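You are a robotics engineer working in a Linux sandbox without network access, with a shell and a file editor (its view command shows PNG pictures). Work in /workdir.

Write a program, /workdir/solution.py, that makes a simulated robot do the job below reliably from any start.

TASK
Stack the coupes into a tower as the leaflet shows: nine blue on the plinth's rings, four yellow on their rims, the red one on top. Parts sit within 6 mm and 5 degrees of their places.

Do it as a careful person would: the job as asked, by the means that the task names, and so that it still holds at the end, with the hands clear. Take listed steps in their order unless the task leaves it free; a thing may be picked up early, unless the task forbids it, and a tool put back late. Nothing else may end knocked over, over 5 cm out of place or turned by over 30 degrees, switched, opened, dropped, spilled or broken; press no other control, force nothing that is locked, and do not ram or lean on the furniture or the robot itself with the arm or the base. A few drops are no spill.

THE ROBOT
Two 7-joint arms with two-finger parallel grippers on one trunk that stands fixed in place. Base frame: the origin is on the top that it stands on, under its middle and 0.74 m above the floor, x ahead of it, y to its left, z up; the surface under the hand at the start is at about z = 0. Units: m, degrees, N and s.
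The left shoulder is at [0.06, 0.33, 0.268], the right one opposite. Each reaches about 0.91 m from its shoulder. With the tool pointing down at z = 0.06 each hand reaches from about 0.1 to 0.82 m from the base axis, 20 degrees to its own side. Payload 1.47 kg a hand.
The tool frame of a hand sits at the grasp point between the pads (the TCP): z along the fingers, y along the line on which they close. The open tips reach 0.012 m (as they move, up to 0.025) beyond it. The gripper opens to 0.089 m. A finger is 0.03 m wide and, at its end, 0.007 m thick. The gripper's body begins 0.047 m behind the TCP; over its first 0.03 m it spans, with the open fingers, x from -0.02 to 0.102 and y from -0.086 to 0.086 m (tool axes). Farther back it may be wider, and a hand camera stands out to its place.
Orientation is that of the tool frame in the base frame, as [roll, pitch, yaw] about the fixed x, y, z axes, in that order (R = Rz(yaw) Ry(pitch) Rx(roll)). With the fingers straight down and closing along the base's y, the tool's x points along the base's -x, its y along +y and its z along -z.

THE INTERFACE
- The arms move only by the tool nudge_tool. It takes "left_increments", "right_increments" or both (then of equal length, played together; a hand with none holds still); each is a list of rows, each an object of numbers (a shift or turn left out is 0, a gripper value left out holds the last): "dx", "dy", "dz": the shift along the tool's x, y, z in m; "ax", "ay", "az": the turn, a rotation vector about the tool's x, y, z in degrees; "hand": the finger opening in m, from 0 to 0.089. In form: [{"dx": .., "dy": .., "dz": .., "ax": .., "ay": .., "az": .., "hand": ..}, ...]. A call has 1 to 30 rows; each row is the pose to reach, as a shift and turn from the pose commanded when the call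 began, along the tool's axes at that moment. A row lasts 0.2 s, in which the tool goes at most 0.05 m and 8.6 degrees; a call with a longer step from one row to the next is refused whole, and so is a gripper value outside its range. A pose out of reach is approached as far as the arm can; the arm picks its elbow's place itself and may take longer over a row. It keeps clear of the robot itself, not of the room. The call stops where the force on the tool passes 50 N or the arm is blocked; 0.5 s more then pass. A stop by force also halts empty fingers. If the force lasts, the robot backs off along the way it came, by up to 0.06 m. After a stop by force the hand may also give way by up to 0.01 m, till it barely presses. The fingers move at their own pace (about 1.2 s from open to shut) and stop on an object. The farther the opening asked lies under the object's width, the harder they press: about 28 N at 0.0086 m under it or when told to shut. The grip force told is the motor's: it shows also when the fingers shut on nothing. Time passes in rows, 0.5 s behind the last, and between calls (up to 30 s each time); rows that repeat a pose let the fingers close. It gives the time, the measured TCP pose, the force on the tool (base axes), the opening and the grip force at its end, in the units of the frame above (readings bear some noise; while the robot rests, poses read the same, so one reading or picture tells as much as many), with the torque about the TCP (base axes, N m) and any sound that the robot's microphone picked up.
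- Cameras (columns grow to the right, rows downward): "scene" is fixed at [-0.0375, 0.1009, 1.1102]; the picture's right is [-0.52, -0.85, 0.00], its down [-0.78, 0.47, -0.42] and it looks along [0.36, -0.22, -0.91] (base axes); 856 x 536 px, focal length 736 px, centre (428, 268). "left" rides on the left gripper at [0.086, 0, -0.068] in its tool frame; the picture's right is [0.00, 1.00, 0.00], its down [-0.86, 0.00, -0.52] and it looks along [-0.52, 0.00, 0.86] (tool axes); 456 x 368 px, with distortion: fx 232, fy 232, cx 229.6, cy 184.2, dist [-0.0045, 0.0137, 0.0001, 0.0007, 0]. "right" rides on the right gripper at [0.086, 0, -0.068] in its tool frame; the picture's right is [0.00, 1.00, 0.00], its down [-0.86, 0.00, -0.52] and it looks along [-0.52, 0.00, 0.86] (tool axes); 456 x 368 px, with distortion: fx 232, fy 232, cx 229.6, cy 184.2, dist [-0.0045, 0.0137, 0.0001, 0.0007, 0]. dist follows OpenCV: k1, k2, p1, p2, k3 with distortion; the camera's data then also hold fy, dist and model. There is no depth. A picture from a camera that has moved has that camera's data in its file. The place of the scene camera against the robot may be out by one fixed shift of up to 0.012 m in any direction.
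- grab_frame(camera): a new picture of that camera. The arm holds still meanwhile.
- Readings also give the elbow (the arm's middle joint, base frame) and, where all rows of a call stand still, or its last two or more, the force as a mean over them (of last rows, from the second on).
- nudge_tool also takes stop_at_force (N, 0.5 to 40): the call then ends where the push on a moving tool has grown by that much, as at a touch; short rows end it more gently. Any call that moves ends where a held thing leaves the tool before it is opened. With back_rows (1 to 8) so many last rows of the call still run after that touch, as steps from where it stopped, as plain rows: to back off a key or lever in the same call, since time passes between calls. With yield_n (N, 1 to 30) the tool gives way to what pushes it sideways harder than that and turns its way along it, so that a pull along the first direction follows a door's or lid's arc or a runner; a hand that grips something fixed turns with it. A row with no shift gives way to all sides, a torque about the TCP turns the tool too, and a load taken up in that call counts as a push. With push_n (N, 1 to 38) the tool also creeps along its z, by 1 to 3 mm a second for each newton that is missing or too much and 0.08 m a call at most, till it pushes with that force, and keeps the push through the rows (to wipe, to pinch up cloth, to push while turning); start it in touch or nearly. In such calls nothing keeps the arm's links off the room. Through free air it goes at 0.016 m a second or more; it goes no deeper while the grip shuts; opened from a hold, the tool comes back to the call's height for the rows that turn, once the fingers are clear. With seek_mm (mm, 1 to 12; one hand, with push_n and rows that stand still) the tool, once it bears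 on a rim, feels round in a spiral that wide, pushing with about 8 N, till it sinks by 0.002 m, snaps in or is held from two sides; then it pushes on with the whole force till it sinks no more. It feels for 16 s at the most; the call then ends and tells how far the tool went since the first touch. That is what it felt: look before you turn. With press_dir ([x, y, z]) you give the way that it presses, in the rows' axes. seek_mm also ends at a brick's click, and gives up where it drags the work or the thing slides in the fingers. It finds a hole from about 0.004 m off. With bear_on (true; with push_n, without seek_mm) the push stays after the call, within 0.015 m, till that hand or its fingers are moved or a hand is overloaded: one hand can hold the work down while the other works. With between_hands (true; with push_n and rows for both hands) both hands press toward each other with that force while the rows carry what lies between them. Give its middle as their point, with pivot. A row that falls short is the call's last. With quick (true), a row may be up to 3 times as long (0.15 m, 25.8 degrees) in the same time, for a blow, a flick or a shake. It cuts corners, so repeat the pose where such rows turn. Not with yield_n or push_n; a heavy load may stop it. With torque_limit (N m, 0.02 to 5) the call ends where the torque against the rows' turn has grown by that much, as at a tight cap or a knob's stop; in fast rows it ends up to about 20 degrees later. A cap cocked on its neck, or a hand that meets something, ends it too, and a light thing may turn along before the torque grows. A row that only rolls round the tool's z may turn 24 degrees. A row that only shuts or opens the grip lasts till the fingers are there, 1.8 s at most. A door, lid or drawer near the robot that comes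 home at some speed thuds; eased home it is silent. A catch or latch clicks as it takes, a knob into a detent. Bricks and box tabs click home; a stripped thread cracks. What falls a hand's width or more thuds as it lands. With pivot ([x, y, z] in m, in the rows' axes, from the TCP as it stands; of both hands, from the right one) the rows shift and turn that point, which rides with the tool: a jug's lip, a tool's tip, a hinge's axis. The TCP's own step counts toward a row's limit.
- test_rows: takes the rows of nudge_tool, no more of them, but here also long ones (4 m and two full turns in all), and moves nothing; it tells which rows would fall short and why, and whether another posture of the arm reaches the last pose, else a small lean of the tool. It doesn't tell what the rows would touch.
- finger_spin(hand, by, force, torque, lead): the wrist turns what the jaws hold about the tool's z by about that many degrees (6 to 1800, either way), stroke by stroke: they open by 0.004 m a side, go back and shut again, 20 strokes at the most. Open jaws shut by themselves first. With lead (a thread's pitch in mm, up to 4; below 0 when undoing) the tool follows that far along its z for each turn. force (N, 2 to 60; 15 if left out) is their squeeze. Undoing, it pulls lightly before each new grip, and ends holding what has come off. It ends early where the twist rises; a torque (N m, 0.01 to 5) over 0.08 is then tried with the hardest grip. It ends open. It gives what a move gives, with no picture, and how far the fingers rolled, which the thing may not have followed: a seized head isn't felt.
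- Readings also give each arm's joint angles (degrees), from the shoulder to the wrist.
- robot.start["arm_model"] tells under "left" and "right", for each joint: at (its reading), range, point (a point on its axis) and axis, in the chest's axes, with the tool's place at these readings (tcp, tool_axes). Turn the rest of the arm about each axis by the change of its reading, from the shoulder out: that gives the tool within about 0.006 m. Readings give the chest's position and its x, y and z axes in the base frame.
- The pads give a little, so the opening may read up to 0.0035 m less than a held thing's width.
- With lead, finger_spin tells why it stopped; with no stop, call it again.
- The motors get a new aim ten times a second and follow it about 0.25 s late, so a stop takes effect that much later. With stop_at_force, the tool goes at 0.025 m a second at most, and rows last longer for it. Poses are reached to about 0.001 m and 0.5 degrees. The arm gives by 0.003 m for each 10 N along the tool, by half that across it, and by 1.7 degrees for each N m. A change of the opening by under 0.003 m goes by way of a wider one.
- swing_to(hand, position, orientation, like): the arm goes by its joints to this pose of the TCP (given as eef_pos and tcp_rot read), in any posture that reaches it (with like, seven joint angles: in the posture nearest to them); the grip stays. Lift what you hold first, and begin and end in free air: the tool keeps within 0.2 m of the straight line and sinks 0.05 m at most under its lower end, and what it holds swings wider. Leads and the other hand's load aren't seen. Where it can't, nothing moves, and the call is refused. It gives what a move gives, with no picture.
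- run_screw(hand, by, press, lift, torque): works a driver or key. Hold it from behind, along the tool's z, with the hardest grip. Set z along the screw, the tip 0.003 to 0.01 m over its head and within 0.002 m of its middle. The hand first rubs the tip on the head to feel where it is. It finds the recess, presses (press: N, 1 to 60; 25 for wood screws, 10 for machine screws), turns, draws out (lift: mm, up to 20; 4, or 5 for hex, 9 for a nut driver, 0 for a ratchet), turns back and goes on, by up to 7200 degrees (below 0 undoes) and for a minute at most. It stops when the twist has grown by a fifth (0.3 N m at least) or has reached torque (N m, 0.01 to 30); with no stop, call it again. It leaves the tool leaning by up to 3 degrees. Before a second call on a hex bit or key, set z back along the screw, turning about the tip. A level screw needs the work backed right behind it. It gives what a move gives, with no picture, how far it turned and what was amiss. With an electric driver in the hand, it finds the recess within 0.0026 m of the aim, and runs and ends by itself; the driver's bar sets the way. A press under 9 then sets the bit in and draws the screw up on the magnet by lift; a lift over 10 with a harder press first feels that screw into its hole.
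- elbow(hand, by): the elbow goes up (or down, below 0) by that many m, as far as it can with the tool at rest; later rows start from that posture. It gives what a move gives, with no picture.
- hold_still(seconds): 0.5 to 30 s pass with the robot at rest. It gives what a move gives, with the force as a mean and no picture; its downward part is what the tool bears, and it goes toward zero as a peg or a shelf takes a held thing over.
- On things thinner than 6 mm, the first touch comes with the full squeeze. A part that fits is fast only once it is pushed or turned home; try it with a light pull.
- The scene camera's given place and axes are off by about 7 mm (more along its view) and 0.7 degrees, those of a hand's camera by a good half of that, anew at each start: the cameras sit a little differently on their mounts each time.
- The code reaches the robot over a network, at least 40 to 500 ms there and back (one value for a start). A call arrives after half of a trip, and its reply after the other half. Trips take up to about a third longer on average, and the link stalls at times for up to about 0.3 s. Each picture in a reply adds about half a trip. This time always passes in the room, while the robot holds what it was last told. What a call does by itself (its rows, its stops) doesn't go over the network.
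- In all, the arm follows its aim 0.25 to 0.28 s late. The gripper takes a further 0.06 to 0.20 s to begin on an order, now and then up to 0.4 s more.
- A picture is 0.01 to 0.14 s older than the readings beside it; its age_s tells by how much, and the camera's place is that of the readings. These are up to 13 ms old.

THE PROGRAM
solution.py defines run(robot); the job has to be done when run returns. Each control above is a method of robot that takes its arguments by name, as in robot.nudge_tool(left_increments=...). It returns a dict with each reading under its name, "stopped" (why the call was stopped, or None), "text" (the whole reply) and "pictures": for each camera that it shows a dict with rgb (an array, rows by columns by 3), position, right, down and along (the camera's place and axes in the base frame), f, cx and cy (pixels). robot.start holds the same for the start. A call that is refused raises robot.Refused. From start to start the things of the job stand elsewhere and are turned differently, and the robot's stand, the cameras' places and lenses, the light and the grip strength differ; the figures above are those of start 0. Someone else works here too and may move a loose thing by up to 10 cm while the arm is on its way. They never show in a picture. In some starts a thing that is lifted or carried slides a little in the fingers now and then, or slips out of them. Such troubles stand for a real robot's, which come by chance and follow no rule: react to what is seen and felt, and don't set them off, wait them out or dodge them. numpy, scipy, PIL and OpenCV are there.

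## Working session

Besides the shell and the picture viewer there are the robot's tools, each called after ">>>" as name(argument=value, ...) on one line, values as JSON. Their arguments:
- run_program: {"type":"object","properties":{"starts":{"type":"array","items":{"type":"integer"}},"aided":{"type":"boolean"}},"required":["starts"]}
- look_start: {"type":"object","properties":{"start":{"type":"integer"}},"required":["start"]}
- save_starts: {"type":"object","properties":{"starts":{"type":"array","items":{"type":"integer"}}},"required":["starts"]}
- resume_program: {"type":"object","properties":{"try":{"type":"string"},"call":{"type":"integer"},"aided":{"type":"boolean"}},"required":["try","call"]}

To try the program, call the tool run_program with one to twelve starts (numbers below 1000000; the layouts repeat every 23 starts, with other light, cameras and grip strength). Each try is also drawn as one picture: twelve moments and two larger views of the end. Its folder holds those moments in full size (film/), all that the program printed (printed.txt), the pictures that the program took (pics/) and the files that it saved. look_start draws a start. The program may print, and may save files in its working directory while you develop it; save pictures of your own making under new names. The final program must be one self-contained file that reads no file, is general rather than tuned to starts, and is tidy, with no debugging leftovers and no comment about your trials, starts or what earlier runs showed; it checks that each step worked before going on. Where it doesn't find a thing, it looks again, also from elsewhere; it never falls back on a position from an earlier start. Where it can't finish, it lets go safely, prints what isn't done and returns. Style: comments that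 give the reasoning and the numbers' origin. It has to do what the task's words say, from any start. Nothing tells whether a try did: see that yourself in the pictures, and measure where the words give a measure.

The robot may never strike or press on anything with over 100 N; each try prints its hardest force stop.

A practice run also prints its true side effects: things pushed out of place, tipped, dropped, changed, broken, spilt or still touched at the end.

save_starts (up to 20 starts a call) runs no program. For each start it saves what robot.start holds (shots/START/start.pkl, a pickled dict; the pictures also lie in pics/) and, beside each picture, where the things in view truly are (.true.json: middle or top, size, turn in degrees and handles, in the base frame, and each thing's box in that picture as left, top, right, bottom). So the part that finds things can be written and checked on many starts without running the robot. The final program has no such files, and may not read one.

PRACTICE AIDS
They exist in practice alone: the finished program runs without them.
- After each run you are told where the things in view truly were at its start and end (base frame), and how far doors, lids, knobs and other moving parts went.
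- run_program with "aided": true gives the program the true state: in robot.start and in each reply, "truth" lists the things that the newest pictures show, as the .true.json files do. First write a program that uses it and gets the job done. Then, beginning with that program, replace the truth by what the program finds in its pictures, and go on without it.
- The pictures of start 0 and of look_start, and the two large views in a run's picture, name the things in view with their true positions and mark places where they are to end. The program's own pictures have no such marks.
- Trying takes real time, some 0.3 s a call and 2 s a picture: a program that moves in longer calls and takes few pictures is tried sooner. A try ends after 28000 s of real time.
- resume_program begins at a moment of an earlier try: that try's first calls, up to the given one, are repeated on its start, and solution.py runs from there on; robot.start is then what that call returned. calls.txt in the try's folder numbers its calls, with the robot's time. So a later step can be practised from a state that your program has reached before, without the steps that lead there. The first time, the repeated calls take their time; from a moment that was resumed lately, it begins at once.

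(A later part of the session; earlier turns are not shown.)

```bash
cd /workdir/dev; cat p3_scene.py
```

```text
# ---------------------------------------------------------------- what is known of the scene

COUNTS = {"blue": 9, "yellow": 4, "red": 1}
CLOSE_ENOUGH = 0.0035   # of the 6 mm allowed; the rest is left for the error of measuring it
WALL = 0.62             # the walls stand 0.64 or more to each side of the table's middle


class Slot:
    """A place in the tower, by its level and its cell in pitches from the plinth's middle."""

    def __init__(self, colour, level, cell):
        self.colour, self.level, self.cell = colour, level, np.array(cell, float)
        self.coupe = None

    def __str__(self):
        return f"{self.colour} at {self.cell.tolist()}"


class Scene:
    """What the cameras have shown: walls, leaflet, plinth, the tower so far and the loose coupes."""

    def __init__(self, robot, arms):
        self.robot, self.arms = robot, arms
        pictures = robot.start["pictures"]
        self.white = {camera: white_of(picture["rgb"]) for camera, picture in pictures.items()}
        self.mounts = {camera: np.zeros(6) for camera in pictures}
        self.first_views = [self.view(arm, pictures) for arm in (None, *arms)]
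        self.leaflet = self.walls = self.plinth = None
        self.note_room([])
        self.slots = ([Slot("blue", 0, cell) for cell in RINGS]
                      + [Slot("yellow", 1, cell / 2) for cell in RINGS if cell.all()] + [Slot("red", 2, (0, 0))])
        self.loose = []
        self.leads = []   # places where a coupe went missing, the latest first

    def tower(self):
        return [slot.coupe for slot in self.slots if slot.coupe]

    def held(self):
        return [arm.held for arm in self.arms if arm.load]

    def coupes(self, but=None):
        """The coupes that rest somewhere."""
        return [coupe for coupe in self.loose + self.tower() if coupe is not but]

    def missing(self):
        """The colour of each coupe whose place isn't known."""
        known = [coupe.colour for coupe in self.coupes() + self.held()]
        return [colour for colour, count in COUNTS.items() for _ in range(count - known.count(colour))]

    def lose(self, coupe):
        self.loose = [other for other in self.loose if other is not coupe]
        self.leads.insert(0, coupe.along(HEIGHT / 2)[:2])

    def vacate(self, slot):
        """Count a slot's coupe as loose, and so all those on higher levels, which must come off first."""
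        for other in self.slots:
            if other.coupe and (other is slot or other.level > slot.level):
                self.loose.append(other.coupe)
                other.coupe = None

    def gaps(self):
        return [slot for slot in self.slots if not slot.coupe]

    def sole_of(self, slot):
        return at_height(on_plinth(self.plinth, slot.cell), PLINTH_TOP + slot.level * HEIGHT)

    def off_plinth(self, places):
        """How far these places lie outside the plinth's edge."""
        return np.abs(turned(places[..., :2] - self.plinth[:2], -self.plinth[2])).max(-1) - PLINTH_HALF

    def points(self, coupes):
        """Points all over these coupes and the leaflet."""
        return np.concatenate([coupe.shell() for coupe in coupes] + [leaflet_sheet(self.leaflet, 0.012, margin=0.01)])

    # ------------------------------------------------------------ looking

    def view(self, arm, pictures):
        camera = arm.side if arm else "scene"
        view = View(camera, pictures[camera], self.white[camera], self.mounts[camera],
                    np.vstack([POLE, *(each.bulk(each.angles) for each in self.arms)]))
        if arm:
            view = view.without(hand_corners(arm.pose, arm.read("finger_gap"))[:2])
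            # The finger links and the housing fill the picture's lower edge.
            view.clear[int(0.82 * len(view.clear)):] = 0
        return view

    def look(self, arm=None):
        """A new view from this arm's hand, or from the scene camera."""
        return self.view(arm, self.robot.grab_frame(camera=arm.side if arm else "scene")["pictures"])

    def apart(self, view, coupe):
        """The view less the places where known coupes of the same colour would blur an outline."""
        return view.without(bodies(other for other in self.coupes(but=coupe)
                                   if other.colour == coupe.colour and np.linalg.norm(other.sole - coupe.sole) > 0.03))

    def unexplained(self, view):
        """The view less the leaflet and the known coupes."""
        return view.without([leaflet_sheet(self.leaflet, 0.05, margin=0.01)] + bodies(self.coupes() + self.held(), margin=0.003))

    def resting(self, view, coupe, reaches=(0.008, 0.004, 0.002)):
        """Fit a coupe that rests at a known height and tilt: (coupe, share of agreeing outline)."""
        spin = coupe.axes.apply([0, 0, 10.0], inverse=True)[:2]
        return fit_coupe([self.apart(view, coupe)], coupe, (*STANDING, (0, 0, 0, *spin)), reaches)

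    def note_room(self, views):
        """Find the leaflet, and the y of the right and the left wall, in the first views and these."""
        views = list(dict.fromkeys(self.first_views + views))
        self.leaflet = search_leaflet(views)[1]
        score, middle = search_table(views, self.leaflet[1])
        # A score over 0.6 puts the middle within 0.02. Under it, keep off the walls by either guess.
        guesses = [middle] if score > 0.6 else [middle, self.leaflet[1]]
        self.walls = np.array([max(guesses) - WALL, min(guesses) + WALL])
        dbg("room: leaflet", self.leaflet.round(3), "walls", self.walls.round(3), round(score, 2))  #D

    def note_coupes(self, view):
        """Bring the list of loose coupes up to date with a hand's view, which tells of those on the table."""
        view = view.without(bodies(self.tower() + self.held()))
        for coupe in list(self.loose):
            hiding = [leaflet_sheet(self.leaflet, 0.05)] + bodies(other for other in self.loose if other is not coupe)
            coloured, shown = coverage(view.without(hiding), coupe)
            if shown > 0.7 and coloured < 0.2:
                dbg("  gone", coupe.colour, coupe.sole.round(3), view.camera)  #D
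                self.lose(coupe)
        for coupe, share in standing_coupes(view):
            behind = turned(coupe.sole[:2] - self.leaflet[:2], -self.leaflet[2])
            if share < 0.55 or self.off_plinth(coupe.sole) < 0 or (behind[0] > -0.02 and abs(behind[1]) < 0.22):
                continue
            known = [other for other in self.loose if np.linalg.norm(other.along(0.04) - coupe.along(0.04)) < 0.045]
            if known and known[0].fallen:
                continue
            if not known or np.linalg.norm(known[0].sole - coupe.sole) > 0.008: dbg("  new" if not known else "  shifted", coupe.colour, coupe.sole.round(3), view.camera, round(share, 2))  #D
            self.loose = [other for other in self.loose if other not in known] + [coupe]

    def note_strays(self, views, place):
        """Add missing coupes near a place that have fallen over or stand on the plinth, as two views or more show."""
        for colour in dict.fromkeys(self.missing()):
            coupe = stray_coupe([self.unexplained(view) for view in views], colour, place)
            if coupe and not coupe.lying:
                # It stands flat on one of the levels, unless it is stuck in a bowl.
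                low = coupe.along(HEIGHT / 2)[2] - HEIGHT / 2
                levels = [0.0] if self.off_plinth(coupe.sole) > 0.01 else PLINTH_TOP + HEIGHT * np.arange(3)
                low = next((z for z in levels if abs(z - low) < 0.012), low)
                coupe = Coupe(colour, at_height(coupe.along(0.06)[:2], low + HEIGHT * coupe.fallen),
                              Rotation.from_euler("x", np.pi * coupe.fallen))
            if coupe:
                dbg("  stray", colour, coupe.along(0.039).round(4), round(coupe.tilt), round(heading(coupe.axis)))  #D
                self.loose.append(coupe)

    def note_tower(self, views):
        """Take the coupes that are no longer in their slots off the books; returns whether all were."""
        upset = {}
        for slot in self.slots:
            if coupe := slot.coupe:
                in_front = [bodies(other for other in self.coupes(but=coupe) if np.linalg.norm(other.along(0.05) - view.position)
                                   < np.linalg.norm(coupe.along(0.05) - view.position)) for view in views]
                bare = [self.apart(view, coupe).without(parts) for view, parts in zip(views, in_front)]
                # With under 40 outline points in view it is hidden, like the middle one below.
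                if sum(outline_edges(view, coupe, 0.004)[4] for view in bare) >= 40:
                    seen, share = fit_coupe(bare, coupe, STANDING, reaches=(0.012, 0.008, 0.004, 0.002))
                    dbg("  tower", slot, round(share, 2), ((seen.sole - coupe.sole) * 1000).round(1), ((seen.sole - self.sole_of(slot)) * 1000).round(1))  #D
                    # These views are good to 2 or 3 mm, the close one after letting go to 1 mm.
                    if share < 0.25 or (np.linalg.norm(seen.sole - coupe.sole) > 0.004
                                        and np.linalg.norm(seen.sole - self.sole_of(slot)) > 0.0055):
                        upset[slot] = (seen, share)
        for slot, (seen, share) in sorted(upset.items(), key=lambda item: -item[0].level):
            print(f"The {slot} is out of place.")
            slot.coupe = seen
            self.vacate(slot)
            if share < 0.5:
                self.lose(seen)
        return not upset

    def hints(self, view):
        """Places on the table that patches of a missing colour point to, the thickest patch first."""
        view, grid = self.unexplained(view), table_grid(0.005).reshape(-1, 2)
        points = at_height(grid, 0.045)   # between the middles of a standing and a lying bowl
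        patches = np.uint8(sum(view.tint[colour] for colour in set(self.missing())) * view.clear > 0.5)
        thickness = (view.sample(cv2.distanceTransform(cv2.medianBlur(patches, 3), cv2.DIST_L2, 3), view.project(points))
                     * np.maximum((points - view.position) @ view.axes[2], 0) / view.focal[0])
        # A known coupe leaves a fringe of up to 0.005 round its mask; a bowl is 0.02 thick.
        while thickness.max() > 0.007:
            place = grid[thickness.argmax()]
            thickness[np.linalg.norm(grid - place, axis=1) < 0.05] = 0
            yield place


# ---------------------------------------------------------------- getting about

OVER = 0.025                       # room under a travelling hand or foot; a coupe may slide down a little
LOW = PLINTH_TOP + HEIGHT + OVER   # so this is the least height at which either travels
SWIVELS = (0, -25, 25, -50, 50)    # of the elbow, as the third joint's angle
LEVERS = np.radians((0.55, 0.6, 0.45, 0.55, 0.3, 0.3, 0.12))   # how far a degree of each joint takes the hand

# A way's steps are legs for rows and, between them, swivels of the elbow (or None) and swings.
Way = namedtuple("Way", "steps angles")
Swing = namedtuple("Swing", "pose angles")


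class Scout:
    """Tries ways on an arm's model, among the rest of the robot, the room and some coupes.

    Where rows would lead an arm into the robot, it swings its elbow aside with no regard
    for the walls. So every way is tried here first.
    """

    chance = np.random.default_rng(0)

    def __init__(self, arm, scene, beside, coupes=(), load=None):
        self.arm, self.scene, self.beside, self.coupes, self.load = arm, scene, beside, coupes, load
        self.points = scene.points(coupes)

    def spare(self, pose, angles):
        """What is left over the arm's margins to the robot itself, the room, the joints' ends and the things."""
        balls, corners = self.arm.bulk(angles), hand_corners(pose).reshape(-1, 3)
        robot = min(between(balls[SWINGING], self.beside) - 0.008, between(balls[WRIST], balls[TRUNK]) - 0.006,
                    clearance(pose, np.vstack([self.beside, balls[TRUNK]])) - 0.003)
        x, y, z, radius = np.vstack([balls[SWINGING], at_height(corners, 0)]).T
        # There is a wall on the right, one behind the leaflet, and on the left a cabinet
        # beside the table's far half.
        (right, left), x = self.scene.walls, x - self.scene.leaflet[0]
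        room = (np.min([y - right, 0.19 - x, np.maximum(left - y, (-0.33 - x) * (radius > 0) - (radius == 0))], 0) - radius).min()
        # With the fourth joint at 23 degrees the arm is straight, and with the third past 72
        # the elbow is about to flip over to the outside.
        joints = np.array([min(self.arm.slack(angles) - 4, angles[3] - 35), 72 - abs(angles[2])])
        return np.array([robot, min(room, (z - radius).min() * 10 - 0.02), *joints / 500,
                         between(balls[SWINGING], self.points[::7]) - 0.015])

    def room(self, pose):
        """The least distance between the things and the hand or its load."""
        return min(clearance(pose, self.points), carried(self.load, ORIGIN, pose).clearance(self.points) if self.load else 1.0)

    def clear(self, start, legs):
        """Whether hand and load get along these legs; at first they may be as near to a thing as they start."""
        least, rows = min(self.room(start), 0.001), np.vstack(rows_of(start, legs))
        return self.room(rows[-1]) > 0.001 and all(self.room(pose) >= least for pose in rows)

    def course(self, pose, angles, legs, swivel=None, give=0.0):
        """The angles after a swivel, if any, and some legs; None if the arm has no room."""
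        stations = [] if swivel is None else [(pose, angle) for angle in np.linspace(angles[2], swivel, 6)[1:]]
        stations += [(row, None) for run in rows_of(pose, legs) for row in run]
        # A way out of a tight spot may be as tight as the spot, but not get tight again.
        least = np.minimum(self.spare(pose, angles) - 0.003, 0)
        for pose, angle in stations:
            angles = self.arm.solve(pose, angles, angle)
            if angles is None or ((left := self.spare(pose, angles)) < least - give).any():
                Scout.why = ("reach" if angles is None else left.round(3), pose.round(2))  #D
                return None
            least = np.clip(left - 0.006, least, 0)
        return angles

    # ------------------------------------------------------------ up, across and down, by rows

    def crossing(self, start, goal, higher):
        """Poses from over the start to over the goal, round what is too tall to pass over."""
        arm = self.arm
        under = max(hand_depth(start), hand_depth(goal), (HEIGHT - 0.006) * bool(self.load))
        floor = max(LOW + under, min(start[2], goal[2])) + higher

        def height(place):
            """Each end's own height holds till hand and load are clear of what stands there."""
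            return max(floor, *(end[2] - max(np.linalg.norm(place[:2] - end[:2]) - 0.18, 0) for end in (start, goal)))

        first, last = backed(start, height(start)), backed(goal, height(goal))
        sheet = leaflet_sheet(self.scene.leaflet, 0.04)
        tops = np.array([coupe.along(HEIGHT) for coupe in self.coupes]).reshape(-1, 3)
        # With its hand down an arm reaches from 0.22 to 0.68, and the hand sweeps 0.11 round its TCP.
        zones = [([arm.base], 0.30, 60), (arm.base + 0.8 * unit(np.arange(0, 360, 3)), 0.16, 200), (self.beside, 0.25, 60),
                 (sheet[sheet[:, 2] > floor - under - OVER], 0.08, 200), (sheet[sheet[:, 2] > floor], 0.14, 200),
                 (tops[tops[:, 2] + 0.01 > floor - under], 0.15, 200)]
        if self.load:
            # Should the load slip, it had better not land on another coupe.
            zones += [(tops, 0.09, 4), (tops[tops[:, 2] > HEIGHT + 0.005], 0.11, 10)]
        places = route(first, last, zones)
        share = np.append(0, np.cumsum(np.linalg.norm(np.diff(places, axis=0), axis=1) + 1e-9))
        share /= share[-1]
        poses = first + share[:, None] * (last - first)
        poses[1:-1, :3] = np.reshape([(*place, height(place)) for place in places[1:-1]], (-1, 3))
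        # The wrist's own twist changes evenly, so it never passes its end stop.
        poses[:, 5] = arm.bearing(poses) + arm.twist(first) + share * (arm.twist(last) - arm.twist(first))
        return poses

    def by_rows(self, start, angles, legs, higher):
        """A way from a pose to the first of these legs that lets the others follow, or None."""
        across, way = self.crossing(start, legs[0], higher), Way([], angles)
        if not (self.clear(start, [across[0]]) and self.clear(across[0], [across, *legs])):
            Scout.why = ("things",)  #D
            return None
        for pose, part in ((start, [across[0]]), (across[0], [across]), (across[-1], legs)):
            # Rows leave the elbow a little further out each time round; the tool strays
            # some millimetres while that is undone.
            swivels = [None, *SWIVELS] if abs(way.angles[2]) < 40 else [0, None, *SWIVELS[1:]]
            for swivel in swivels if self.room(pose) > 0.02 else [None]:
                if (after := self.course(pose, way.angles, part, swivel)) is not None:
                    way = Way(way.steps + [swivel, part[0]], after)
                    break
            else:
                return None
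        return way

    # ------------------------------------------------------------ out of tight spots, by the joints

    def airy(self, angles, least):
        """Whether a swing, which is less exact than rows, may pass through these angles."""
        pose = self.arm.pose_of(angles)
        lowest = min(pose[2] - hand_depth(pose), carried(self.load, ORIGIN, pose).shell()[:, 2].min() if self.load else 1.0)
        return (0.04 < lowest < 0.4 and axes_of(pose).apply([0, 0, 1.0])[2] < -0.25
                and (self.spare(pose, angles) >= least).all() and self.room(pose) > 0.03)

    def toward(self, angles, target, least, steps=None):
        """The angles that a swing toward a target gets to, in so many steps of 0.02 at most."""
        for step in np.linspace(angles, target, int(np.linalg.norm((target - angles) * LEVERS) / 0.02) + 2)[1:][:steps]:
            if not self.airy(step, least):
                break
            angles = step
        return angles

    def link(self, first, lasts, least):
        """Angles that lead from the first to one of the lasts in straight swings, or None.

        A tree grows from each end, in turn toward random angles and toward the other tree.
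        """
        trees, ends = ([[first]], [[last] for last in lasts]), np.vstack([first, *lasts])
        for count in range(150):
            target, order = self.chance.uniform(ends.min(0) - 40, ends.max(0) + 40) if count else first, (-1) ** count
            for tree, steps in zip(trees[::order], (8, None)):
                path = tree[np.linalg.norm(([path[-1] for path in tree] - target) * LEVERS, axis=1).argmin()]
                target = self.toward(path[-1], target, least, steps)
                tree.append(path + [target])
            if (trees[0][-1][-1] == trees[1][-1][-1]).all():
                path, short = trees[0][-1] + trees[1][-1][::-1], [first]
                while len(path) > 1:
                    # Each corner that can be cut, is.
                    path = path[next((i for i in range(len(path) - 1, 1, -1)
                                      if (self.toward(path[0], path[i], least) == path[i]).all()), 1):]
                    short.append(path[0])
                return short
        Scout.why = ("no link",)  #D
        return None

    def by_joints(self, start, angles, legs):
        """The same as by_rows, but with swings between the free air over the two ends."""
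        least = np.minimum(self.spare(start, angles) - 0.003, 0)
        firsts, lasts = ([backed(end, end[2] + lift) for lift in (0, 0.04, 0.08, 0.12)] for end in (start, legs[0]))
        first = next((Swing(pose, after) for pose in firsts if self.clear(start, [pose])
                      and (after := self.course(start, angles, [pose])) is not None and self.airy(after, least)), None)
        ends = {}
        for pose, swivel in product([pose for pose in lasts if first and self.clear(pose, legs)], SWIVELS):
            if (swivel not in ends and (last := self.arm.posture(pose, swivel)) is not None and self.airy(last, 0)
                    and (after := self.course(pose, last, legs)) is not None):
                ends[swivel] = (Swing(pose, last), after)
        if not ends: Scout.why = ("no first" if not first else "no last", *Scout.why)  #D
        path = ends and self.link(first.angles, [last.angles for last, _ in ends.values()], least)
        if not path:
            return None
        last, after = next(end for end in ends.values() if (end[0].angles == path[-1]).all())
        swings = [first]
        for one, two in zip(path, path[1:]):
            # In swings of 30 degrees a joint, the tool keeps near the line that was tried.
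            for step in np.linspace(one, two, int(np.abs(two - one).max() / 30) + 2)[1:]:
                swings.append(Swing(continued(self.arm.pose_of(step), swings[-1].pose), step))
        return Way([first.pose, *swings[1:-1], last, legs[0]], after)


class Pilot:
    """Takes the arms about, one at a time, with the other one parked."""

    def __init__(self, arms, scene):
        self.arms, self.scene = arms, scene
        self.homes, self.at_home, self.strains = {}, set(), {}
        self.balky = None   # an arm for which the robot found its rows out of reach

    def other(self, arm):
        return self.arms[arm is self.arms[0]]

    def scout(self, arm, coupes=(), load=None, parked=False):
        """A scout with the other arm as it stands, or as it would when parked."""
        other = self.other(arm)
        angles = self.homes[other].angles if parked and other in self.homes.keys() - self.at_home else other.angles
        # A way that is planned ahead gets a little extra, so that it still holds when it is gone.
        return Scout(arm, self.scene, np.vstack([POLE, other.bulk(angles)]) + (0, 0, 0, 0.002 * parked), coupes, load)

    def strain(self, arm, pose):
        """A cost for holding a pose: 0 if that is easy, infinite if the arm can't."""
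        key = (arm.side, *pose.round(3))
        if key not in self.strains:
            self.strains[key], scout = np.inf, self.scout(arm, parked=True)
            for swivel in SWIVELS:
                angles = arm.posture(pose, swivel)
                if angles is None and swivel == 0:
                    break
                if angles is not None and (spare := scout.spare(pose, angles)).min() > 0:
                    self.strains[key] = np.maximum(1 - spare / 0.03, 0).sum() + abs(swivel) / 50
                    break
        return self.strains[key]

    def find_homes(self):
        """Give each arm the resting pose and angles that leave the most room round the plinth."""
        self.strains.clear()
        for arm in self.arms:
            options, scout = [], Scout(arm, self.scene, POLE)
            for angle, reach, swivel in product(range(-20, 101, 10), (0.30, 0.36, 0.42), SWIVELS):
                pose = arm.pose_at(at_height(arm.base + reach * unit(angle * arm.outward), 0.36))
                angles = arm.posture(pose, swivel)
                if angles is not None and scout.spare(pose, angles).min() > 0.015:
                    balls = arm.bulk(angles)
                    gaps = np.linalg.norm(balls[:, :2] - self.scene.plinth[:2], axis=1) - balls[:, 3]
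                    options.append((np.exp(-gaps / 0.1).sum() * (1 + abs(swivel) / 150), Swing(pose, angles)))
            if options:
                self.homes[arm] = min(options, key=lambda option: option[0])[1]
                dbg("home", arm.side, *(v.round(2) for v in self.homes[arm]))  #D
                if np.linalg.norm(self.homes[arm].pose[:3] - arm.pose[:3]) > 0.01:
                    self.at_home.discard(arm)

    def plan(self, arm, start, angles, legs, coupes, load=None, parked=False):
        """A way from a pose, past these coupes, to the first of some legs that lets the others follow; or None."""
        scout = self.scout(arm, coupes, load and carried(load, start, ORIGIN), parked)
        for higher in () if arm is self.balky else (0, 0.07, 0.15):
            if way := scout.by_rows(start, angles, legs, higher):
                return way
        return scout.by_joints(start, angles, legs)

    def passable(self, arm, legs):
        """Whether the arm and its load get along these legs, which differ a little from a planned way."""
        scout = self.scout(arm, self.scene.coupes(), arm.load)
        return scout.clear(arm.pose, legs) and scout.course(arm.pose, arm.angles, legs, give=0.004) is not None

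    def follow(self, arm, steps):
        """Go along a way's steps, with legs that follow each other in one move."""
        self.at_home.discard(arm)
        self.balky, legs = None, []
        if any(isinstance(step, Swing) for step in steps): dbg("  DETOUR", arm.side, sum(isinstance(step, Swing) for step in steps), bool(arm.load))  #D
        for step in [*(step for step in steps if step is not None), None]:
            if isinstance(step, np.ndarray):
                if np.abs((step - (np.vstack(legs)[-1] if legs else arm.pose)) / (1, 1, 1, 500, 500, 500)).max() > 0.001:
                    legs.append(step)
                continue
            if legs and not arm.can_follow(legs):
                self.balky = arm
                raise Trouble(f"the {arm.side} arm would fall short")
            arm.move(*legs, step=0.04 if arm.load else 0.048, gap=None if arm.load else OPEN)
            legs = []
            if isinstance(step, Swing):
                arm.swing(*step)
            elif step is not None:
                arm.swivel_to(step)

    def travel(self, arm, pose):
        """Take the hand to a pose if there is a way; returns whether there was."""
        if way := self.plan(arm, arm.pose, arm.angles, [pose], self.scene.coupes(), arm.held):
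            self.follow(arm, way.steps)
        else: dbg("   no way", arm.side, pose.round(2), *Scout.why)  #D
        return bool(way)

    def park(self, arm):
        """Take an arm home, if there is a way; returns whether it is there."""
        if arm in self.homes and arm not in self.at_home and self.travel(arm, self.homes[arm].pose):
            swivel = self.homes[arm].angles[2]
            if self.scout(arm).course(arm.pose, arm.angles, [], swivel) is not None:
                arm.swivel_to(swivel)
            self.at_home.add(arm)
        return arm in self.at_home

    def make_way_for(self, arm):
        """Park the other arm; if this one is in its way, this one goes home first."""
        if not self.park(self.other(arm)) and self.park(arm):
            self.park(self.other(arm))

    def go(self, arm, pose):
        """Take the hand to a pose with the other arm out of the way, if it can get there."""
        if self.strain(arm, pose) == np.inf:
            return False
        self.make_way_for(arm)
        return self.travel(arm, pose)
```

```bash
cd /workdir/dev; cat p2_arm.py; cat exp4.py; cat dbg.py
```

```text
# ---------------------------------------------------------------- the robot's shape
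# A tool pose is [x, y, z, roll, pitch, yaw] as the robot reads it, with roll near 180 and the
# yaw (the heading of the camera's side) not wrapped. A pitch above 0 lowers the camera.
# A ball is [x, y, z, radius].

# Open, the fingers clear a bowl by 7 mm and its neighbours in the tower by 6 mm. Shut is far
# enough under a bowl's width for the full grip force.
OPEN, SHUT = 0.070, 0.040
ORIGIN = np.zeros(6)

# The links, measured to about 0.01 by aiming one hand at the other arm with test_rows. Each
# runs between two marks on the chain floor (0), shoulder, upper arm's end, elbow, forearm's
# start, wrist, last motor, flange, TCP (8), and lies inward of it along a joint's axis.
LINKS = (  # from, to, joint, inward, radius
    (0.15, 1.00, 1, 0.000, 0.065), (1.00, 1.36, 1, 0.076, 0.064), (1.30, 1.75, 3, 0.015, 0.058),
    (1.82, 3.00, 3, 0.028, 0.062), (3.00, 4.25, 3, -0.065, 0.058), (4.00, 4.50, 3, 0.000, 0.058),
    (4.70, 5.00, 5, -0.045, 0.055), (5.00, 6.80, 5, 0.000, 0.057), (7.20, 7.70, 5, 0.000, 0.105))
BEADS = np.array([(mark, *link[2:]) for link in LINKS for mark in np.linspace(*link[:2], 4)])
TRUNK, SWINGING, WRIST = slice(0, 8), slice(4, 32), slice(24, 32)

# The camera pole between the arms, measured the same way; it leans back.
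POLE = np.array([(0, 0, 0, 0.056), (0, 0, 0.07, 0.038)]
                + [(0.03 - 0.31 * z, 0, z, 0.038) for z in np.arange(0.11, 0.7, 0.04)])


def axes_of(pose):
    return Rotation.from_euler("xyz", pose[3:], degrees=True)


def continued(pose, before):
    """The same pose, with its angles within half a turn of those before."""
    return np.append(pose[:3], before[3:] + wrap(pose[3:] - before[3:]))


def shifted(pose, by):
    return pose + np.pad(by, (0, 6 - len(by)))


def raised(pose, by):
    return shifted(pose, (0, 0, by))


def backed(pose, z):
    """The pose drawn back along its fingers, but at 45 degrees or steeper, to the height z."""
    fingers = axes_of(pose).apply([0, 0, 1.0])
    sideways = fingers[:2] / max(-fingers[2], np.linalg.norm(fingers[:2]))
    return shifted(pose, np.append(-sideways, 1) * (z - pose[2]))


def hand_boxes(gap):
    """[box, (low, high), xyz] in tool axes: fingers, their links, housing and camera."""
    # The tips swing on an arc: 0.012 beyond the TCP when open, 0.025 when shut.
    pad, tip = gap / 2, 0.012 + 0.013 * np.sqrt(max(1 - (gap / 0.089) ** 2, 0))
    return np.array([
        [(-0.015, pad, tip - 0.042), (0.015, pad + 0.012, tip)],
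        [(-0.015, -pad - 0.012, tip - 0.042), (0.015, -pad, tip)],
        [(-0.020, pad, -0.09), (0.020, pad + 0.042, tip - 0.042)],
        [(-0.020, -pad - 0.042, -0.09), (0.020, -pad, tip - 0.042)],
        [(-0.020, -0.040, -0.09), (0.020, 0.040, -0.047)],
        [(-0.052, -0.070, -0.15), (0.052, 0.070, -0.075)],
        [(0.040, -0.022, -0.15), (0.104, 0.022, -0.047)]])


def hand_corners(pose, gap=OPEN):
    """[box, corner, xyz] in the base frame."""
    picks = np.indices((2, 2, 2)).reshape(3, -1).T
    return pose[:3] + hand_boxes(gap)[:, picks, np.arange(3)] @ axes_of(pose).as_matrix().T


def hand_depth(pose):
    """How far the hand reaches under its TCP."""
    return pose[2] - hand_corners(pose)[..., 2].min()


def clearance(pose, things, boxes=hand_boxes(OPEN)):
    """The least distance, up to 0.05, between the open hand and these points or balls."""
    local, radii = (things[:, :3] - pose[:3]) @ axes_of(pose).as_matrix(), things[:, 3:].sum(1)
    near = (np.abs(local - (0.03, 0, -0.065)) < np.add.outer(radii, (0.125, 0.14, 0.14))).all(1)
    outside = np.maximum(np.maximum(boxes[:, 0] - local[near, None], local[near, None] - boxes[:, 1]), 0)
    return (np.linalg.norm(outside, axis=-1) - radii[near, None]).min(initial=0.05)


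def carried(coupe, start, goal):
    """Where a coupe in the hand gets to when the tool goes from one pose to another."""
    turn = axes_of(goal) * axes_of(start).inv()
    return Coupe(coupe.colour, goal[:3] + turn.apply(coupe.sole - start[:3]), turn * coupe.axes)


def between(balls, things):
    """The least distance between balls and other balls or points."""
    return (cdist(balls[:, :3], things[:, :3]) - balls[:, 3:] - things[:, 3:].sum(1)).min(initial=1.0)


# ---------------------------------------------------------------- paths

def eased(poses, step):
    """Row poses along a path, a step or 8.3 degrees (8.6 may be) apart at most, with gentler
    first and last rows so that the arm settles."""
    change = np.diff(poses, axis=0)
    rows = np.maximum(np.linalg.norm(change[:, :3], axis=1) / step, np.abs(change[:, 3:]).sum(1) / 8.3)
    along = np.append(0, np.cumsum(rows + 1e-6))
    speeds = np.ones(int(np.ceil(along[-1] + 1.6)))
    speeds[0] *= 0.5
    speeds[-2:] *= (0.65, 0.25)
    marks = np.cumsum(speeds) / speeds.sum() * along[-1]
    return np.stack([np.interp(marks, along, column) for column in poses.T], 1)


def rows_of(start, legs, step=0.04):
    """The row poses of each leg, which is a pose or a run of poses."""
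    runs = []
    for leg in legs:
        runs.append(eased(np.vstack([start, leg]), step))
        start = runs[-1][-1]
    return runs


def route(start, goal, keep_off):
    """A smooth way over the table that shuns (points, radius, weight) zones where it can."""
    cell = 0.015
    grid = table_grid(cell)
    cost = np.ones(grid.shape[:2])
    for points, radius, weight in keep_off:
        if len(points):
            cost += weight * np.maximum(1 - KDTree(np.asarray(points)[:, :2]).query(grid)[0] / radius, 0)
    node = np.arange(cost.size).reshape(cost.shape)
    here = node[2:-2, 2:-2].ravel()
    hops = [(i, j) for i in range(-2, 3) for j in range(-2, 3) if np.gcd(i, j) == 1]
    there = np.concatenate([here + i * cost.shape[1] + j for i, j in hops])
    lengths = np.repeat([np.hypot(*hop) for hop in hops], len(here))
    here = np.tile(here, len(hops))
    graph = coo_matrix((lengths * (cost.flat[here] + cost.flat[there]), (here, there)), (cost.size,) * 2)
    first, last = (np.linalg.norm(grid[2:-2, 2:-2] - end[:2], axis=-1).argmin() for end in (start, goal))
    first, last = node[2:-2, 2:-2].flat[first], node[2:-2, 2:-2].flat[last]
    before = dijkstra(graph.tocsr(), indices=first, return_predecessors=True)[1]
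    nodes = [last]
    while nodes[-1] != first:
        nodes.append(before[nodes[-1]])
    way = np.vstack([start[:2], grid.reshape(-1, 2)[nodes[-2:0:-1]], goal[:2]])
    for _ in range(4):
        way[1:-1] = (way[:-2] + 2 * way[1:-1] + way[2:]) / 4
    return way


# ---------------------------------------------------------------- an arm

class Trouble(Exception):
    """A step did not work as meant, and the scene must be looked at again."""


class Arm:
    """One arm: its model, its commanded pose, its latest readings and its moves."""

    def __init__(self, robot, side):
        self.robot, self.side, self.reading = robot, side, robot.start
        self.model = {name: np.array(values) for name, values in robot.start["arm_model"][side].items()}
        self.joints = np.vstack([self.model["point"], self.model["tcp"]]) + robot.start["chest position"]
        self.base = self.joints[0, :2]
        self.outward = np.sign(self.base[1])
        # The last joint reads about the tool's yaw less the arm's own heading (the right
        # arm is mirrored), which tells on what side of its end stop the wrist is.
        self.pose = self.pose_at(self.read("eef_pos"), self.outward * self.angles[6])
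        self.pose = self.measured()
        self.load = None

    def read(self, name):
        return self.reading[f"{self.side}_{name}"]

    @property
    def angles(self):
        return np.array(self.read("joint angles"))

    @property
    def holding(self):
        """Told to shut, empty fingers go to SHUT; round a bowl they stay well over that."""
        return self.read("grip_force") > 8 and self.read("finger_gap") > SHUT + 0.004

    @property
    def held(self):
        """The coupe in the hand, where it is now. The load is that coupe in the tool's frame."""
        return self.load and carried(self.load, ORIGIN, self.pose)

    @held.setter
    def held(self, coupe):
        self.load = coupe and carried(coupe, self.pose, ORIGIN)

    def measured(self):
        return continued(np.append(self.read("eef_pos"), self.read("tcp_rot")), self.pose)

    def reach(self, place):
        return np.linalg.norm(np.asarray(place)[..., :2] - self.base, axis=-1)

    def bearing(self, place):
        return heading((np.asarray(place)[..., :2] - self.base).T)

    def pose_at(self, place, twist=0.0, pitch=0.0):
        """The tool pointing down at a place. With no twist the camera is on the far side."""
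        return np.array([*place, 180.0, pitch, self.bearing(place) + twist])

    def twist(self, pose):
        return pose[5] - self.bearing(pose)

    # ------------------------------------------------------------ the model

    def skeleton(self, angles):
        """The joints' points (the TCP last) and axes, and the tool's axes, at these angles."""
        turn, points, axes = np.eye(3), [self.joints[0]], []
        for axis, change, link in zip(self.model["axis"], np.radians(angles - self.model["at"]),
                                      np.diff(self.joints, axis=0)):
            axes.append(turn @ axis)
            turn = turn @ cv2.Rodrigues(change * axis)[0]
            points.append(points[-1] + turn @ link)
        return np.array(points), np.array(axes), turn @ self.model["tool_axes"].T

    def pose_of(self, angles):
        points, _, tool = self.skeleton(angles)
        return np.append(points[-1], Rotation.from_matrix(tool).as_euler("xyz", degrees=True))

    def bulk(self, angles):
        """The balls that hold the arm and its hand."""
        points, axes, _ = self.skeleton(angles)
        forearm, motor = (points[i] + axes[i] * ((points[i - 1] - points[i]) @ axes[i]) for i in (4, 6))
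        marks = np.array([points[0] * (1, 1, 0), *points[1:4], forearm, points[4], motor, *points[6:]])
        middles = np.maximum(1 - np.abs(BEADS[:, :1] - np.arange(len(marks))), 0) @ marks
        return np.hstack([middles - self.outward * BEADS[:, 2:3] * axes[BEADS[:, 1].astype(int)], BEADS[:, 3:]])

    def slack(self, angles):
        """How far the joints are from their nearest end stop."""
        return min((angles - self.model["range"][:, 0]).min(), (self.model["range"][:, 1] - angles).min())

    def solve(self, pose, angles, swivel=None):
        """The joint angles for a pose, or None; swivel holds the third joint at that angle.

        The least change of the angles, which this finds, is also the robot's choice as long
        as that keeps it clear of itself: the elbows agree to about 5 mm.
        """
        goal, free = axes_of(pose).as_matrix(), (np.arange(7) != 2) | (swivel is None)
        if swivel is not None:
            angles = angles + (swivel - angles[2]) * np.array([-1, 0, 1, 0, 0, 0, 0])
        for _ in range(15):
            points, axes, tool = self.skeleton(angles)
            error = np.append(pose[:3] - points[-1], 0.3 * cv2.Rodrigues(goal @ tool.T)[0])
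            if np.abs(error).max() < 0.001:
                return angles
            jacobian = np.hstack([np.cross(axes, points[-1] - points[:-1]), 0.3 * axes]).T * free
            step = np.degrees(jacobian.T @ np.linalg.solve(jacobian @ jacobian.T + 1e-5 * np.eye(6), error))
            angles = angles + step / max(np.abs(step).max() / 25, 1)
        return None

    def posture(self, pose, swivel=0.0):
        """The angles for a pose with the elbow on top, or None."""
        guess = np.array([-self.outward * self.bearing(pose), -10, 0, 130, 0, 60, self.outward * self.twist(pose)])
        return self.solve(pose, guess, swivel)

    # ------------------------------------------------------------ moves

    def rows(self, poses):
        back, turn, rows = axes_of(self.pose).inv(), np.zeros(3), []
        for pose in poses:
            # Past half a turn, the rotation vector must go on growing and not flip.
            short = (back * axes_of(pose)).as_rotvec(degrees=True)
            turn = min(short, short * (1 - 360 / (np.linalg.norm(short) + 1e-9)), key=lambda v: np.linalg.norm(v - turn))
            rows.append(dict(zip(("dx", "dy", "dz", "ax", "ay", "az"),
                                 back.apply(pose[:3] - self.pose[:3]).tolist() + turn.tolist())))
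        return rows

    def can_follow(self, legs):
        """Ask the robot whether the arm gets along these legs, clear of the robot itself."""
        runs = rows_of(self.pose, legs)
        # It takes 30 rows: thin each leg evenly but keep its end.
        stride = int(np.ceil(sum(map(len, runs)) / (30 - len(runs))))
        rows = self.rows(np.vstack([poses[::-stride][::-1] for poses in runs]))
        reply = self.robot.test_rows(**{f"{self.side}_increments": rows})
        if "every row is in reach" not in reply["text"]: dbg("   TEST_ROWS:", reply["text"][:200])  #D
        return "every row is in reach" in reply["text"]

    def settle(self, reading, pose):
        """Take in the reply to a move to this pose; returns why the arm isn't there, or None."""
        self.reading, self.pose = reading, np.array(pose)
        error = self.measured() - self.pose
        short = np.abs(error[:3]).max() > 0.006 or np.abs(error[3:]).max() > 3
        stopped = reading["stopped"] or ("it fell short" if short else None)
        # Rows count from the commanded pose, which only the noisy readings tell: trust them
        # fully after a stop, otherwise just enough to keep from drifting.
        self.pose += error * (1.0 if stopped else 0.2)
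        return stopped

    def check_load(self):
        if self.load and not self.holding:
            raise Trouble(f"the {self.load.colour} coupe slipped out")

    def send(self, poses, gap=None, **options):
        """Run one call through these poses; returns why it stopped early, or None."""
        rows = self.rows(poses)
        if gap is not None:
            rows[0]["hand"] = gap
        stopped = self.settle(self.robot.nudge_tool(**{f"{self.side}_increments": rows}, **options), poses[-1])
        self.check_load()
        return stopped

    def move(self, *legs, step=0.04, gap=None):
        """Go along each leg, easing to rest between legs."""
        calls = []
        for poses in rows_of(self.pose, legs, step):
            if calls and len(calls[-1]) + len(poses) <= 30:
                calls[-1] = np.vstack([calls[-1], poses])
            else:
                calls += [poses[i:i + 30] for i in range(0, len(poses), 30)]
        for poses in calls:
            stopped = self.send(poses, gap)
            gap = None
            if stopped:
                raise Trouble(f"the {self.side} arm stopped: {stopped}")

    def feel_to(self, pose, force, fine=0.0):
        """Go straight to a pose unless something is touched; the last `fine` m go at 5 mm/s."""
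        # A row goes 4.5 mm, about as far as a guarded move gets in its time, or turns 4.5 degrees.
        length = max(np.linalg.norm(pose[:3] - self.pose[:3]), np.abs(pose[3:] - self.pose[3:]).sum() / 1000, 1e-9)
        fine = min(fine, length)
        marks = np.append(np.linspace(0, length - fine, int((length - fine) / 0.0045) + 2)[1:],
                          np.linspace(length - fine, length, int(fine / 0.001) + 1)[1:])
        poses = [self.pose + (pose - self.pose) * mark / length for mark in marks]
        return any(self.send(poses[i:i + 30], stop_at_force=force) for i in range(0, len(poses), 30))

    def set_gap(self, gap):
        self.send([self.pose], gap)
        return self.read("finger_gap")

    def let_go(self):
        self.load = None
        self.set_gap(OPEN)

    def swing(self, pose, angles):
        """Go by the joints to a pose, in about these angles."""
        stopped = self.settle(self.robot.swing_to(hand=self.side, position=pose[:3].tolist(), like=angles.tolist(),
                                                  orientation=wrap(pose[3:]).tolist()), pose)
        self.check_load()
        if stopped:
            raise Trouble(f"the {self.side} arm stopped: {stopped}")

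    def swivel_to(self, swivel):
        """Swing the elbow round the resting tool, in steps so short that the tool hardly strays."""
        for step in np.linspace(self.angles[2], swivel, int((abs(swivel - self.angles[2]) + 26) / 30) + 1)[1:]:
            angles = self.solve(self.pose, self.angles, step)
            if angles is None:
                raise Trouble(f"the {self.side} elbow can't swing round")
            self.swing(self.pose, angles)


FP = {7: [np.float64(0.01), np.float64(-0.15), np.float64(1.08)], 9: [np.float64(-0.0), np.float64(0.21), np.float64(1.03)], 12: [np.float64(0.12), np.float64(0.07), np.float64(0.98)], 17: [np.float64(-0.04), np.float64(-0.06), np.float64(1.01)]}
_build = Job.build
def prepare(job, kind):
    job.survey(); job.search(); sc, pl = job.scene, job.planner
    while len(sc.tower()) < 6:
        try: job.step()
        except Trouble as t: dbg("TROUBLE", t); job.recover()
    def lays():
        for dy in (0.0, 0.06, -0.06, 0.12, -0.12, 0.17, -0.17):
            spot = np.append(sc.leaflet[:2] + turned((-0.085, dy), sc.leaflet[2]), BOWL_RADIUS)
            for coupe in sorted(sc.loose, key=lambda k: np.linalg.norm(k.sole - spot)):
                if any(np.linalg.norm(k.sole[:2] - spot[:2]) < 0.11 for k in sc.coupes(but=coupe)): continue
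                pts = sc.points(sc.coupes(but=coupe))
                for arm in job.arms:
                    for picks in pl.grasps(arm, coupe, (44, -44, -55), pts, False):
                        yield from pl.pairings(arm, coupe, picks, [(c, p, spot, None) for c, p in pl.puts(arm, coupe, picks[0][1], spot, wrap(sc.leaflet[2] + np.array([90, -90]) - arm.bearing(spot)), pts)])
    for _ in range(2):
        move = next((m for m in lays() if pl.ways(m, True)), None)
        if move: break
        job.step()
    job.carry_out(move)
    lying = lambda: next(k for k in sc.loose if k.lying)
    def skewed(skew):
        k = lying()
        for m in pl.aside(k, job.arms, [], stand=False):
            if abs(abs(axes_of(m.pick).apply([0, 1, 0]) @ k.axis) - np.sin(np.radians(skew))) < 0.05 and pl.ways(m, True):
                dbg("EXP skew", skew); job.carry_out(m); return
    if kind % 2:
        skewed(35); skewed(20); skewed(35)
    else:
        import builtins
        for _ in range(4):
            k = lying(); gap = -turned(k.along(0.07)[:2] - sc.leaflet[:2], -sc.leaflet[2])[0]; dbg("EXP gap to leaflet", round(gap, 3))
            if gap < 0.025: break
            way = min(heading(k.axis) + np.array([90, -90]), key=lambda w: abs(wrap(w - sc.leaflet[2])))
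            real = Coupe.clearance
            strokes = pl.strokes
            def fake(coupe):
                globals()["max"] = lambda *a, **kw: (globals().pop("max"), way)[1] if "key" in kw else builtins.max(*a, **kw)
                return strokes(coupe)
            pl.strokes = fake; ok = job.roll_out(k); del pl.strokes
            if not ok: dbg("EXP no stroke"); break
            job.search()
    dbg("EXP done")
def build(job):
    p = job.robot.start["pictures"]["scene"]["position"]
    for kind, f in enumerate(FP.values()):
        if np.abs(np.subtract(p, f)).max() < (0.02 if OUT is None else 0.006):
            try: prepare(job, kind)
            except Exception:
                dbg("EXP failed", __import__("traceback").format_exc()); job.recover()
    _build(job)
Job.build = build


class Recorder:
    def __init__(self, robot):
        self._robot, self.start, self.Refused, self.log = robot, robot.start, robot.Refused, [("start", {}, robot.start)]

    def __getattr__(self, name):
        def call(**kwargs):
            try:
                reply = getattr(self._robot, name)(**kwargs)
            except self.Refused as refusal:
                self.log.append((name, kwargs, {"refused": str(refusal)}))
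                raise
            self.log.append((name, kwargs, reply))
            return reply
        return call

    def save(self):
        import pickle
        def slim(reply):
            reply = dict(reply)
            if reply.get("pictures"):
                reply["pictures"] = {c: {k: v for k, v in p.items() if k != "rgb"} for c, p in reply["pictures"].items()}
            return reply
        pickle.dump([(n, k, slim(r)) for n, k, r in self.log], open("log.pkl", "wb"))


np.set_printoptions(suppress=True, linewidth=200)
RECORDER = None


def dbg(*words):
    print("[%d]" % (len(RECORDER.log) - 1 if RECORDER else 0), *words, file=OUT, flush=True)


def run(robot):
    global RECORDER, OUT
    OUT = None if type(robot).__name__ == "Mock" else open("dbg.txt", "w")
    RECORDER = Recorder(robot)
    try:
        Job(RECORDER).build()
    finally:
        RECORDER.save()

Scout.why = ()
```

```bash
cd /workdir/runs; grep -n -A25 "EXP gap" 020_start12/dbg.txt | cut -c1-220 | head -70; echo ------; grep -n -B8 -A14 "EXP skew" 020_start9/dbg.txt | cut -c1-220 | head -60
```

```text
86:[202] EXP gap to leaflet 0.078
87-[209] EXP failed Traceback (most recent call last):
88-  File "solution.py", line 2186, in build
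89-    try: prepare(job, kind)
90-         ~~~~~~~^^^^^^^^^^^
91-  File "solution.py", line 2178, in prepare
92-    pl.strokes = fake; ok = job.roll_out(k); del pl.strokes
93-                            ~~~~~~~~~~~~^^^
94-  File "solution.py", line 1858, in roll_out
95-    seen = self.last_look(arm, coupe, over(stroke[0]))
96-  File "solution.py", line 1849, in last_look
97-    raise Trouble(f"the {coupe.colour} coupe is not where it was seen")
98-<run_path>.Trouble: the yellow coupe is not where it was seen
99-
100-[211]   hint [ 0.44 -0.35] ['yellow']
101-[217]   stray fits [(np.float64(1.28), array([ 0.439, -0.368,  0.025]), 88), (np.float64(1.28), array([ 0.439, -0.368,  0.025]), 88)]
102-[217]   stray yellow [ 0.4395 -0.3466  0.0246] 88 -91
103-[217] searched; missing [] 8
104-[229]   tower blue at [-1.0, 0.0] 0.88 [-0.6  0.3  0. ] [-1.3  0.2 -0. ]
105-[229]   tower blue at [-1.0, 1.0] 0.77 [-0.7  0.6  0. ] [-0.5  0.8 -0. ]
106-[229]   tower blue at [0.0, 0.0] 0.72 [-0.1  0.7  0. ] [ 0.1  1.  -0. ]
107-[229]   tower blue at [0.0, 1.0] 0.69 [-0.2  0.9  0. ] [-1.3  1.8 -0. ]
108-[229]   tower blue at [1.0, 0.0] 0.77 [-0.1  0.9  0. ] [-1.1  2.4 -0. ]
109-[229]   tower blue at [1.0, 1.0] 0.75 [-0.4  1.4  0. ] [-1.5  1.5 -0. ]
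110-[237] pick right yellow [ 0.4402 -0.306   0.0233] moved [0.  1.6 0. ] gap 0.0543 27.8 twist -83 pitch 32.0
111-[241]   held [0.4 1.9 1.3] tilt 0.3 0.47 gap 0.0543
------
85-[183]   down True [0.1 0.2 2.6]
86-[184]   held [-1.5  0.5  2. ] tilt 0.2 0.91 gap 0.0553
87-[187] blue at [1.0, 0.0]: off by [-1.8  1.2 -0. ] mm 0.85 left 362.5 [0.3574 0.     0.012 ]
88-[187]   no fetch right [ 0.347 -0.23   0.   ] 0 44 -> [ 0.433 -0.128  0.028] 70 no last things
89-[195] pick right yellow [ 0.3471 -0.2301  0.    ] moved [0.5 0.4 0. ] gap 0.0554 27.5 twist 44 pitch 44.0
90-[205]   held [-0.2 -1.   2.1] tilt 90.6 0.87 gap 0.0554
91-[208]   down True [ 0.7 -0.1  1.9]
92-[211] None: off by [ 3.8 -1.1 -0. ] mm 0.45 right 417.6 [ 0.433 -0.128  0.028]
93:[211] EXP skew 35
94-[226] pick right yellow [ 0.4376 -0.1299  0.028 ] moved [ 0.8 -0.7 -0. ] gap 0.0395 0.2 twist -72 pitch 0.0
95-[226] EXP failed Traceback (most recent call last):
96-  File "solution.py", line 2186, in build
97-    try: prepare(job, kind)
98-         ~~~~~~~^^^^^^^^^^^
99-  File "solution.py", line 2166, in prepare
100-    skewed(35); skewed(20); skewed(35)
101-    ~~~~~~^^^^
102-  File "solution.py", line 2164, in skewed
103:    dbg("EXP skew", skew); job.carry_out(m); return
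104-                           ~~~~~~~~~~~~~^^^
105-  File "solution.py", line 1983, in carry_out
106-    self.deliver(move, ways[1] if arm.load else self.fetch(move))
107-                                                ~~~~~~~~~~^^^^^^
108-  File "solution.py", line 1886, in fetch
109-    raise Trouble("the fingers did not close on a bowl")
110-<run_path>.Trouble: the fingers did not close on a bowl
111-
112-[230]   hint [ 0.438 -0.169] ['yellow']
113-[236]   stray fits [(np.float64(1.6), array([ 0.413, -0.181,  0.027]), 87), (np.float64(1.58), array([ 0.413, -0.181,  0.027]), 87), (np.float64(1.61), array([ 0.413, -0.181,  0.027]), 87)]
114-[236]   stray yellow [ 0.4183 -0.1611  0.0259] 87 -103
115-[236] searched; missing [] 8
116-[248]   tower blue at [-1.0, 0.0] 0.82 [-0.5  0.3  0. ] [-0.8  0.1 -0. ]
117-[248]   tower blue at [-1.0, 1.0] 0.88 [-0.7  0.6  0. ] [ 0.3  0.7 -0. ]
```

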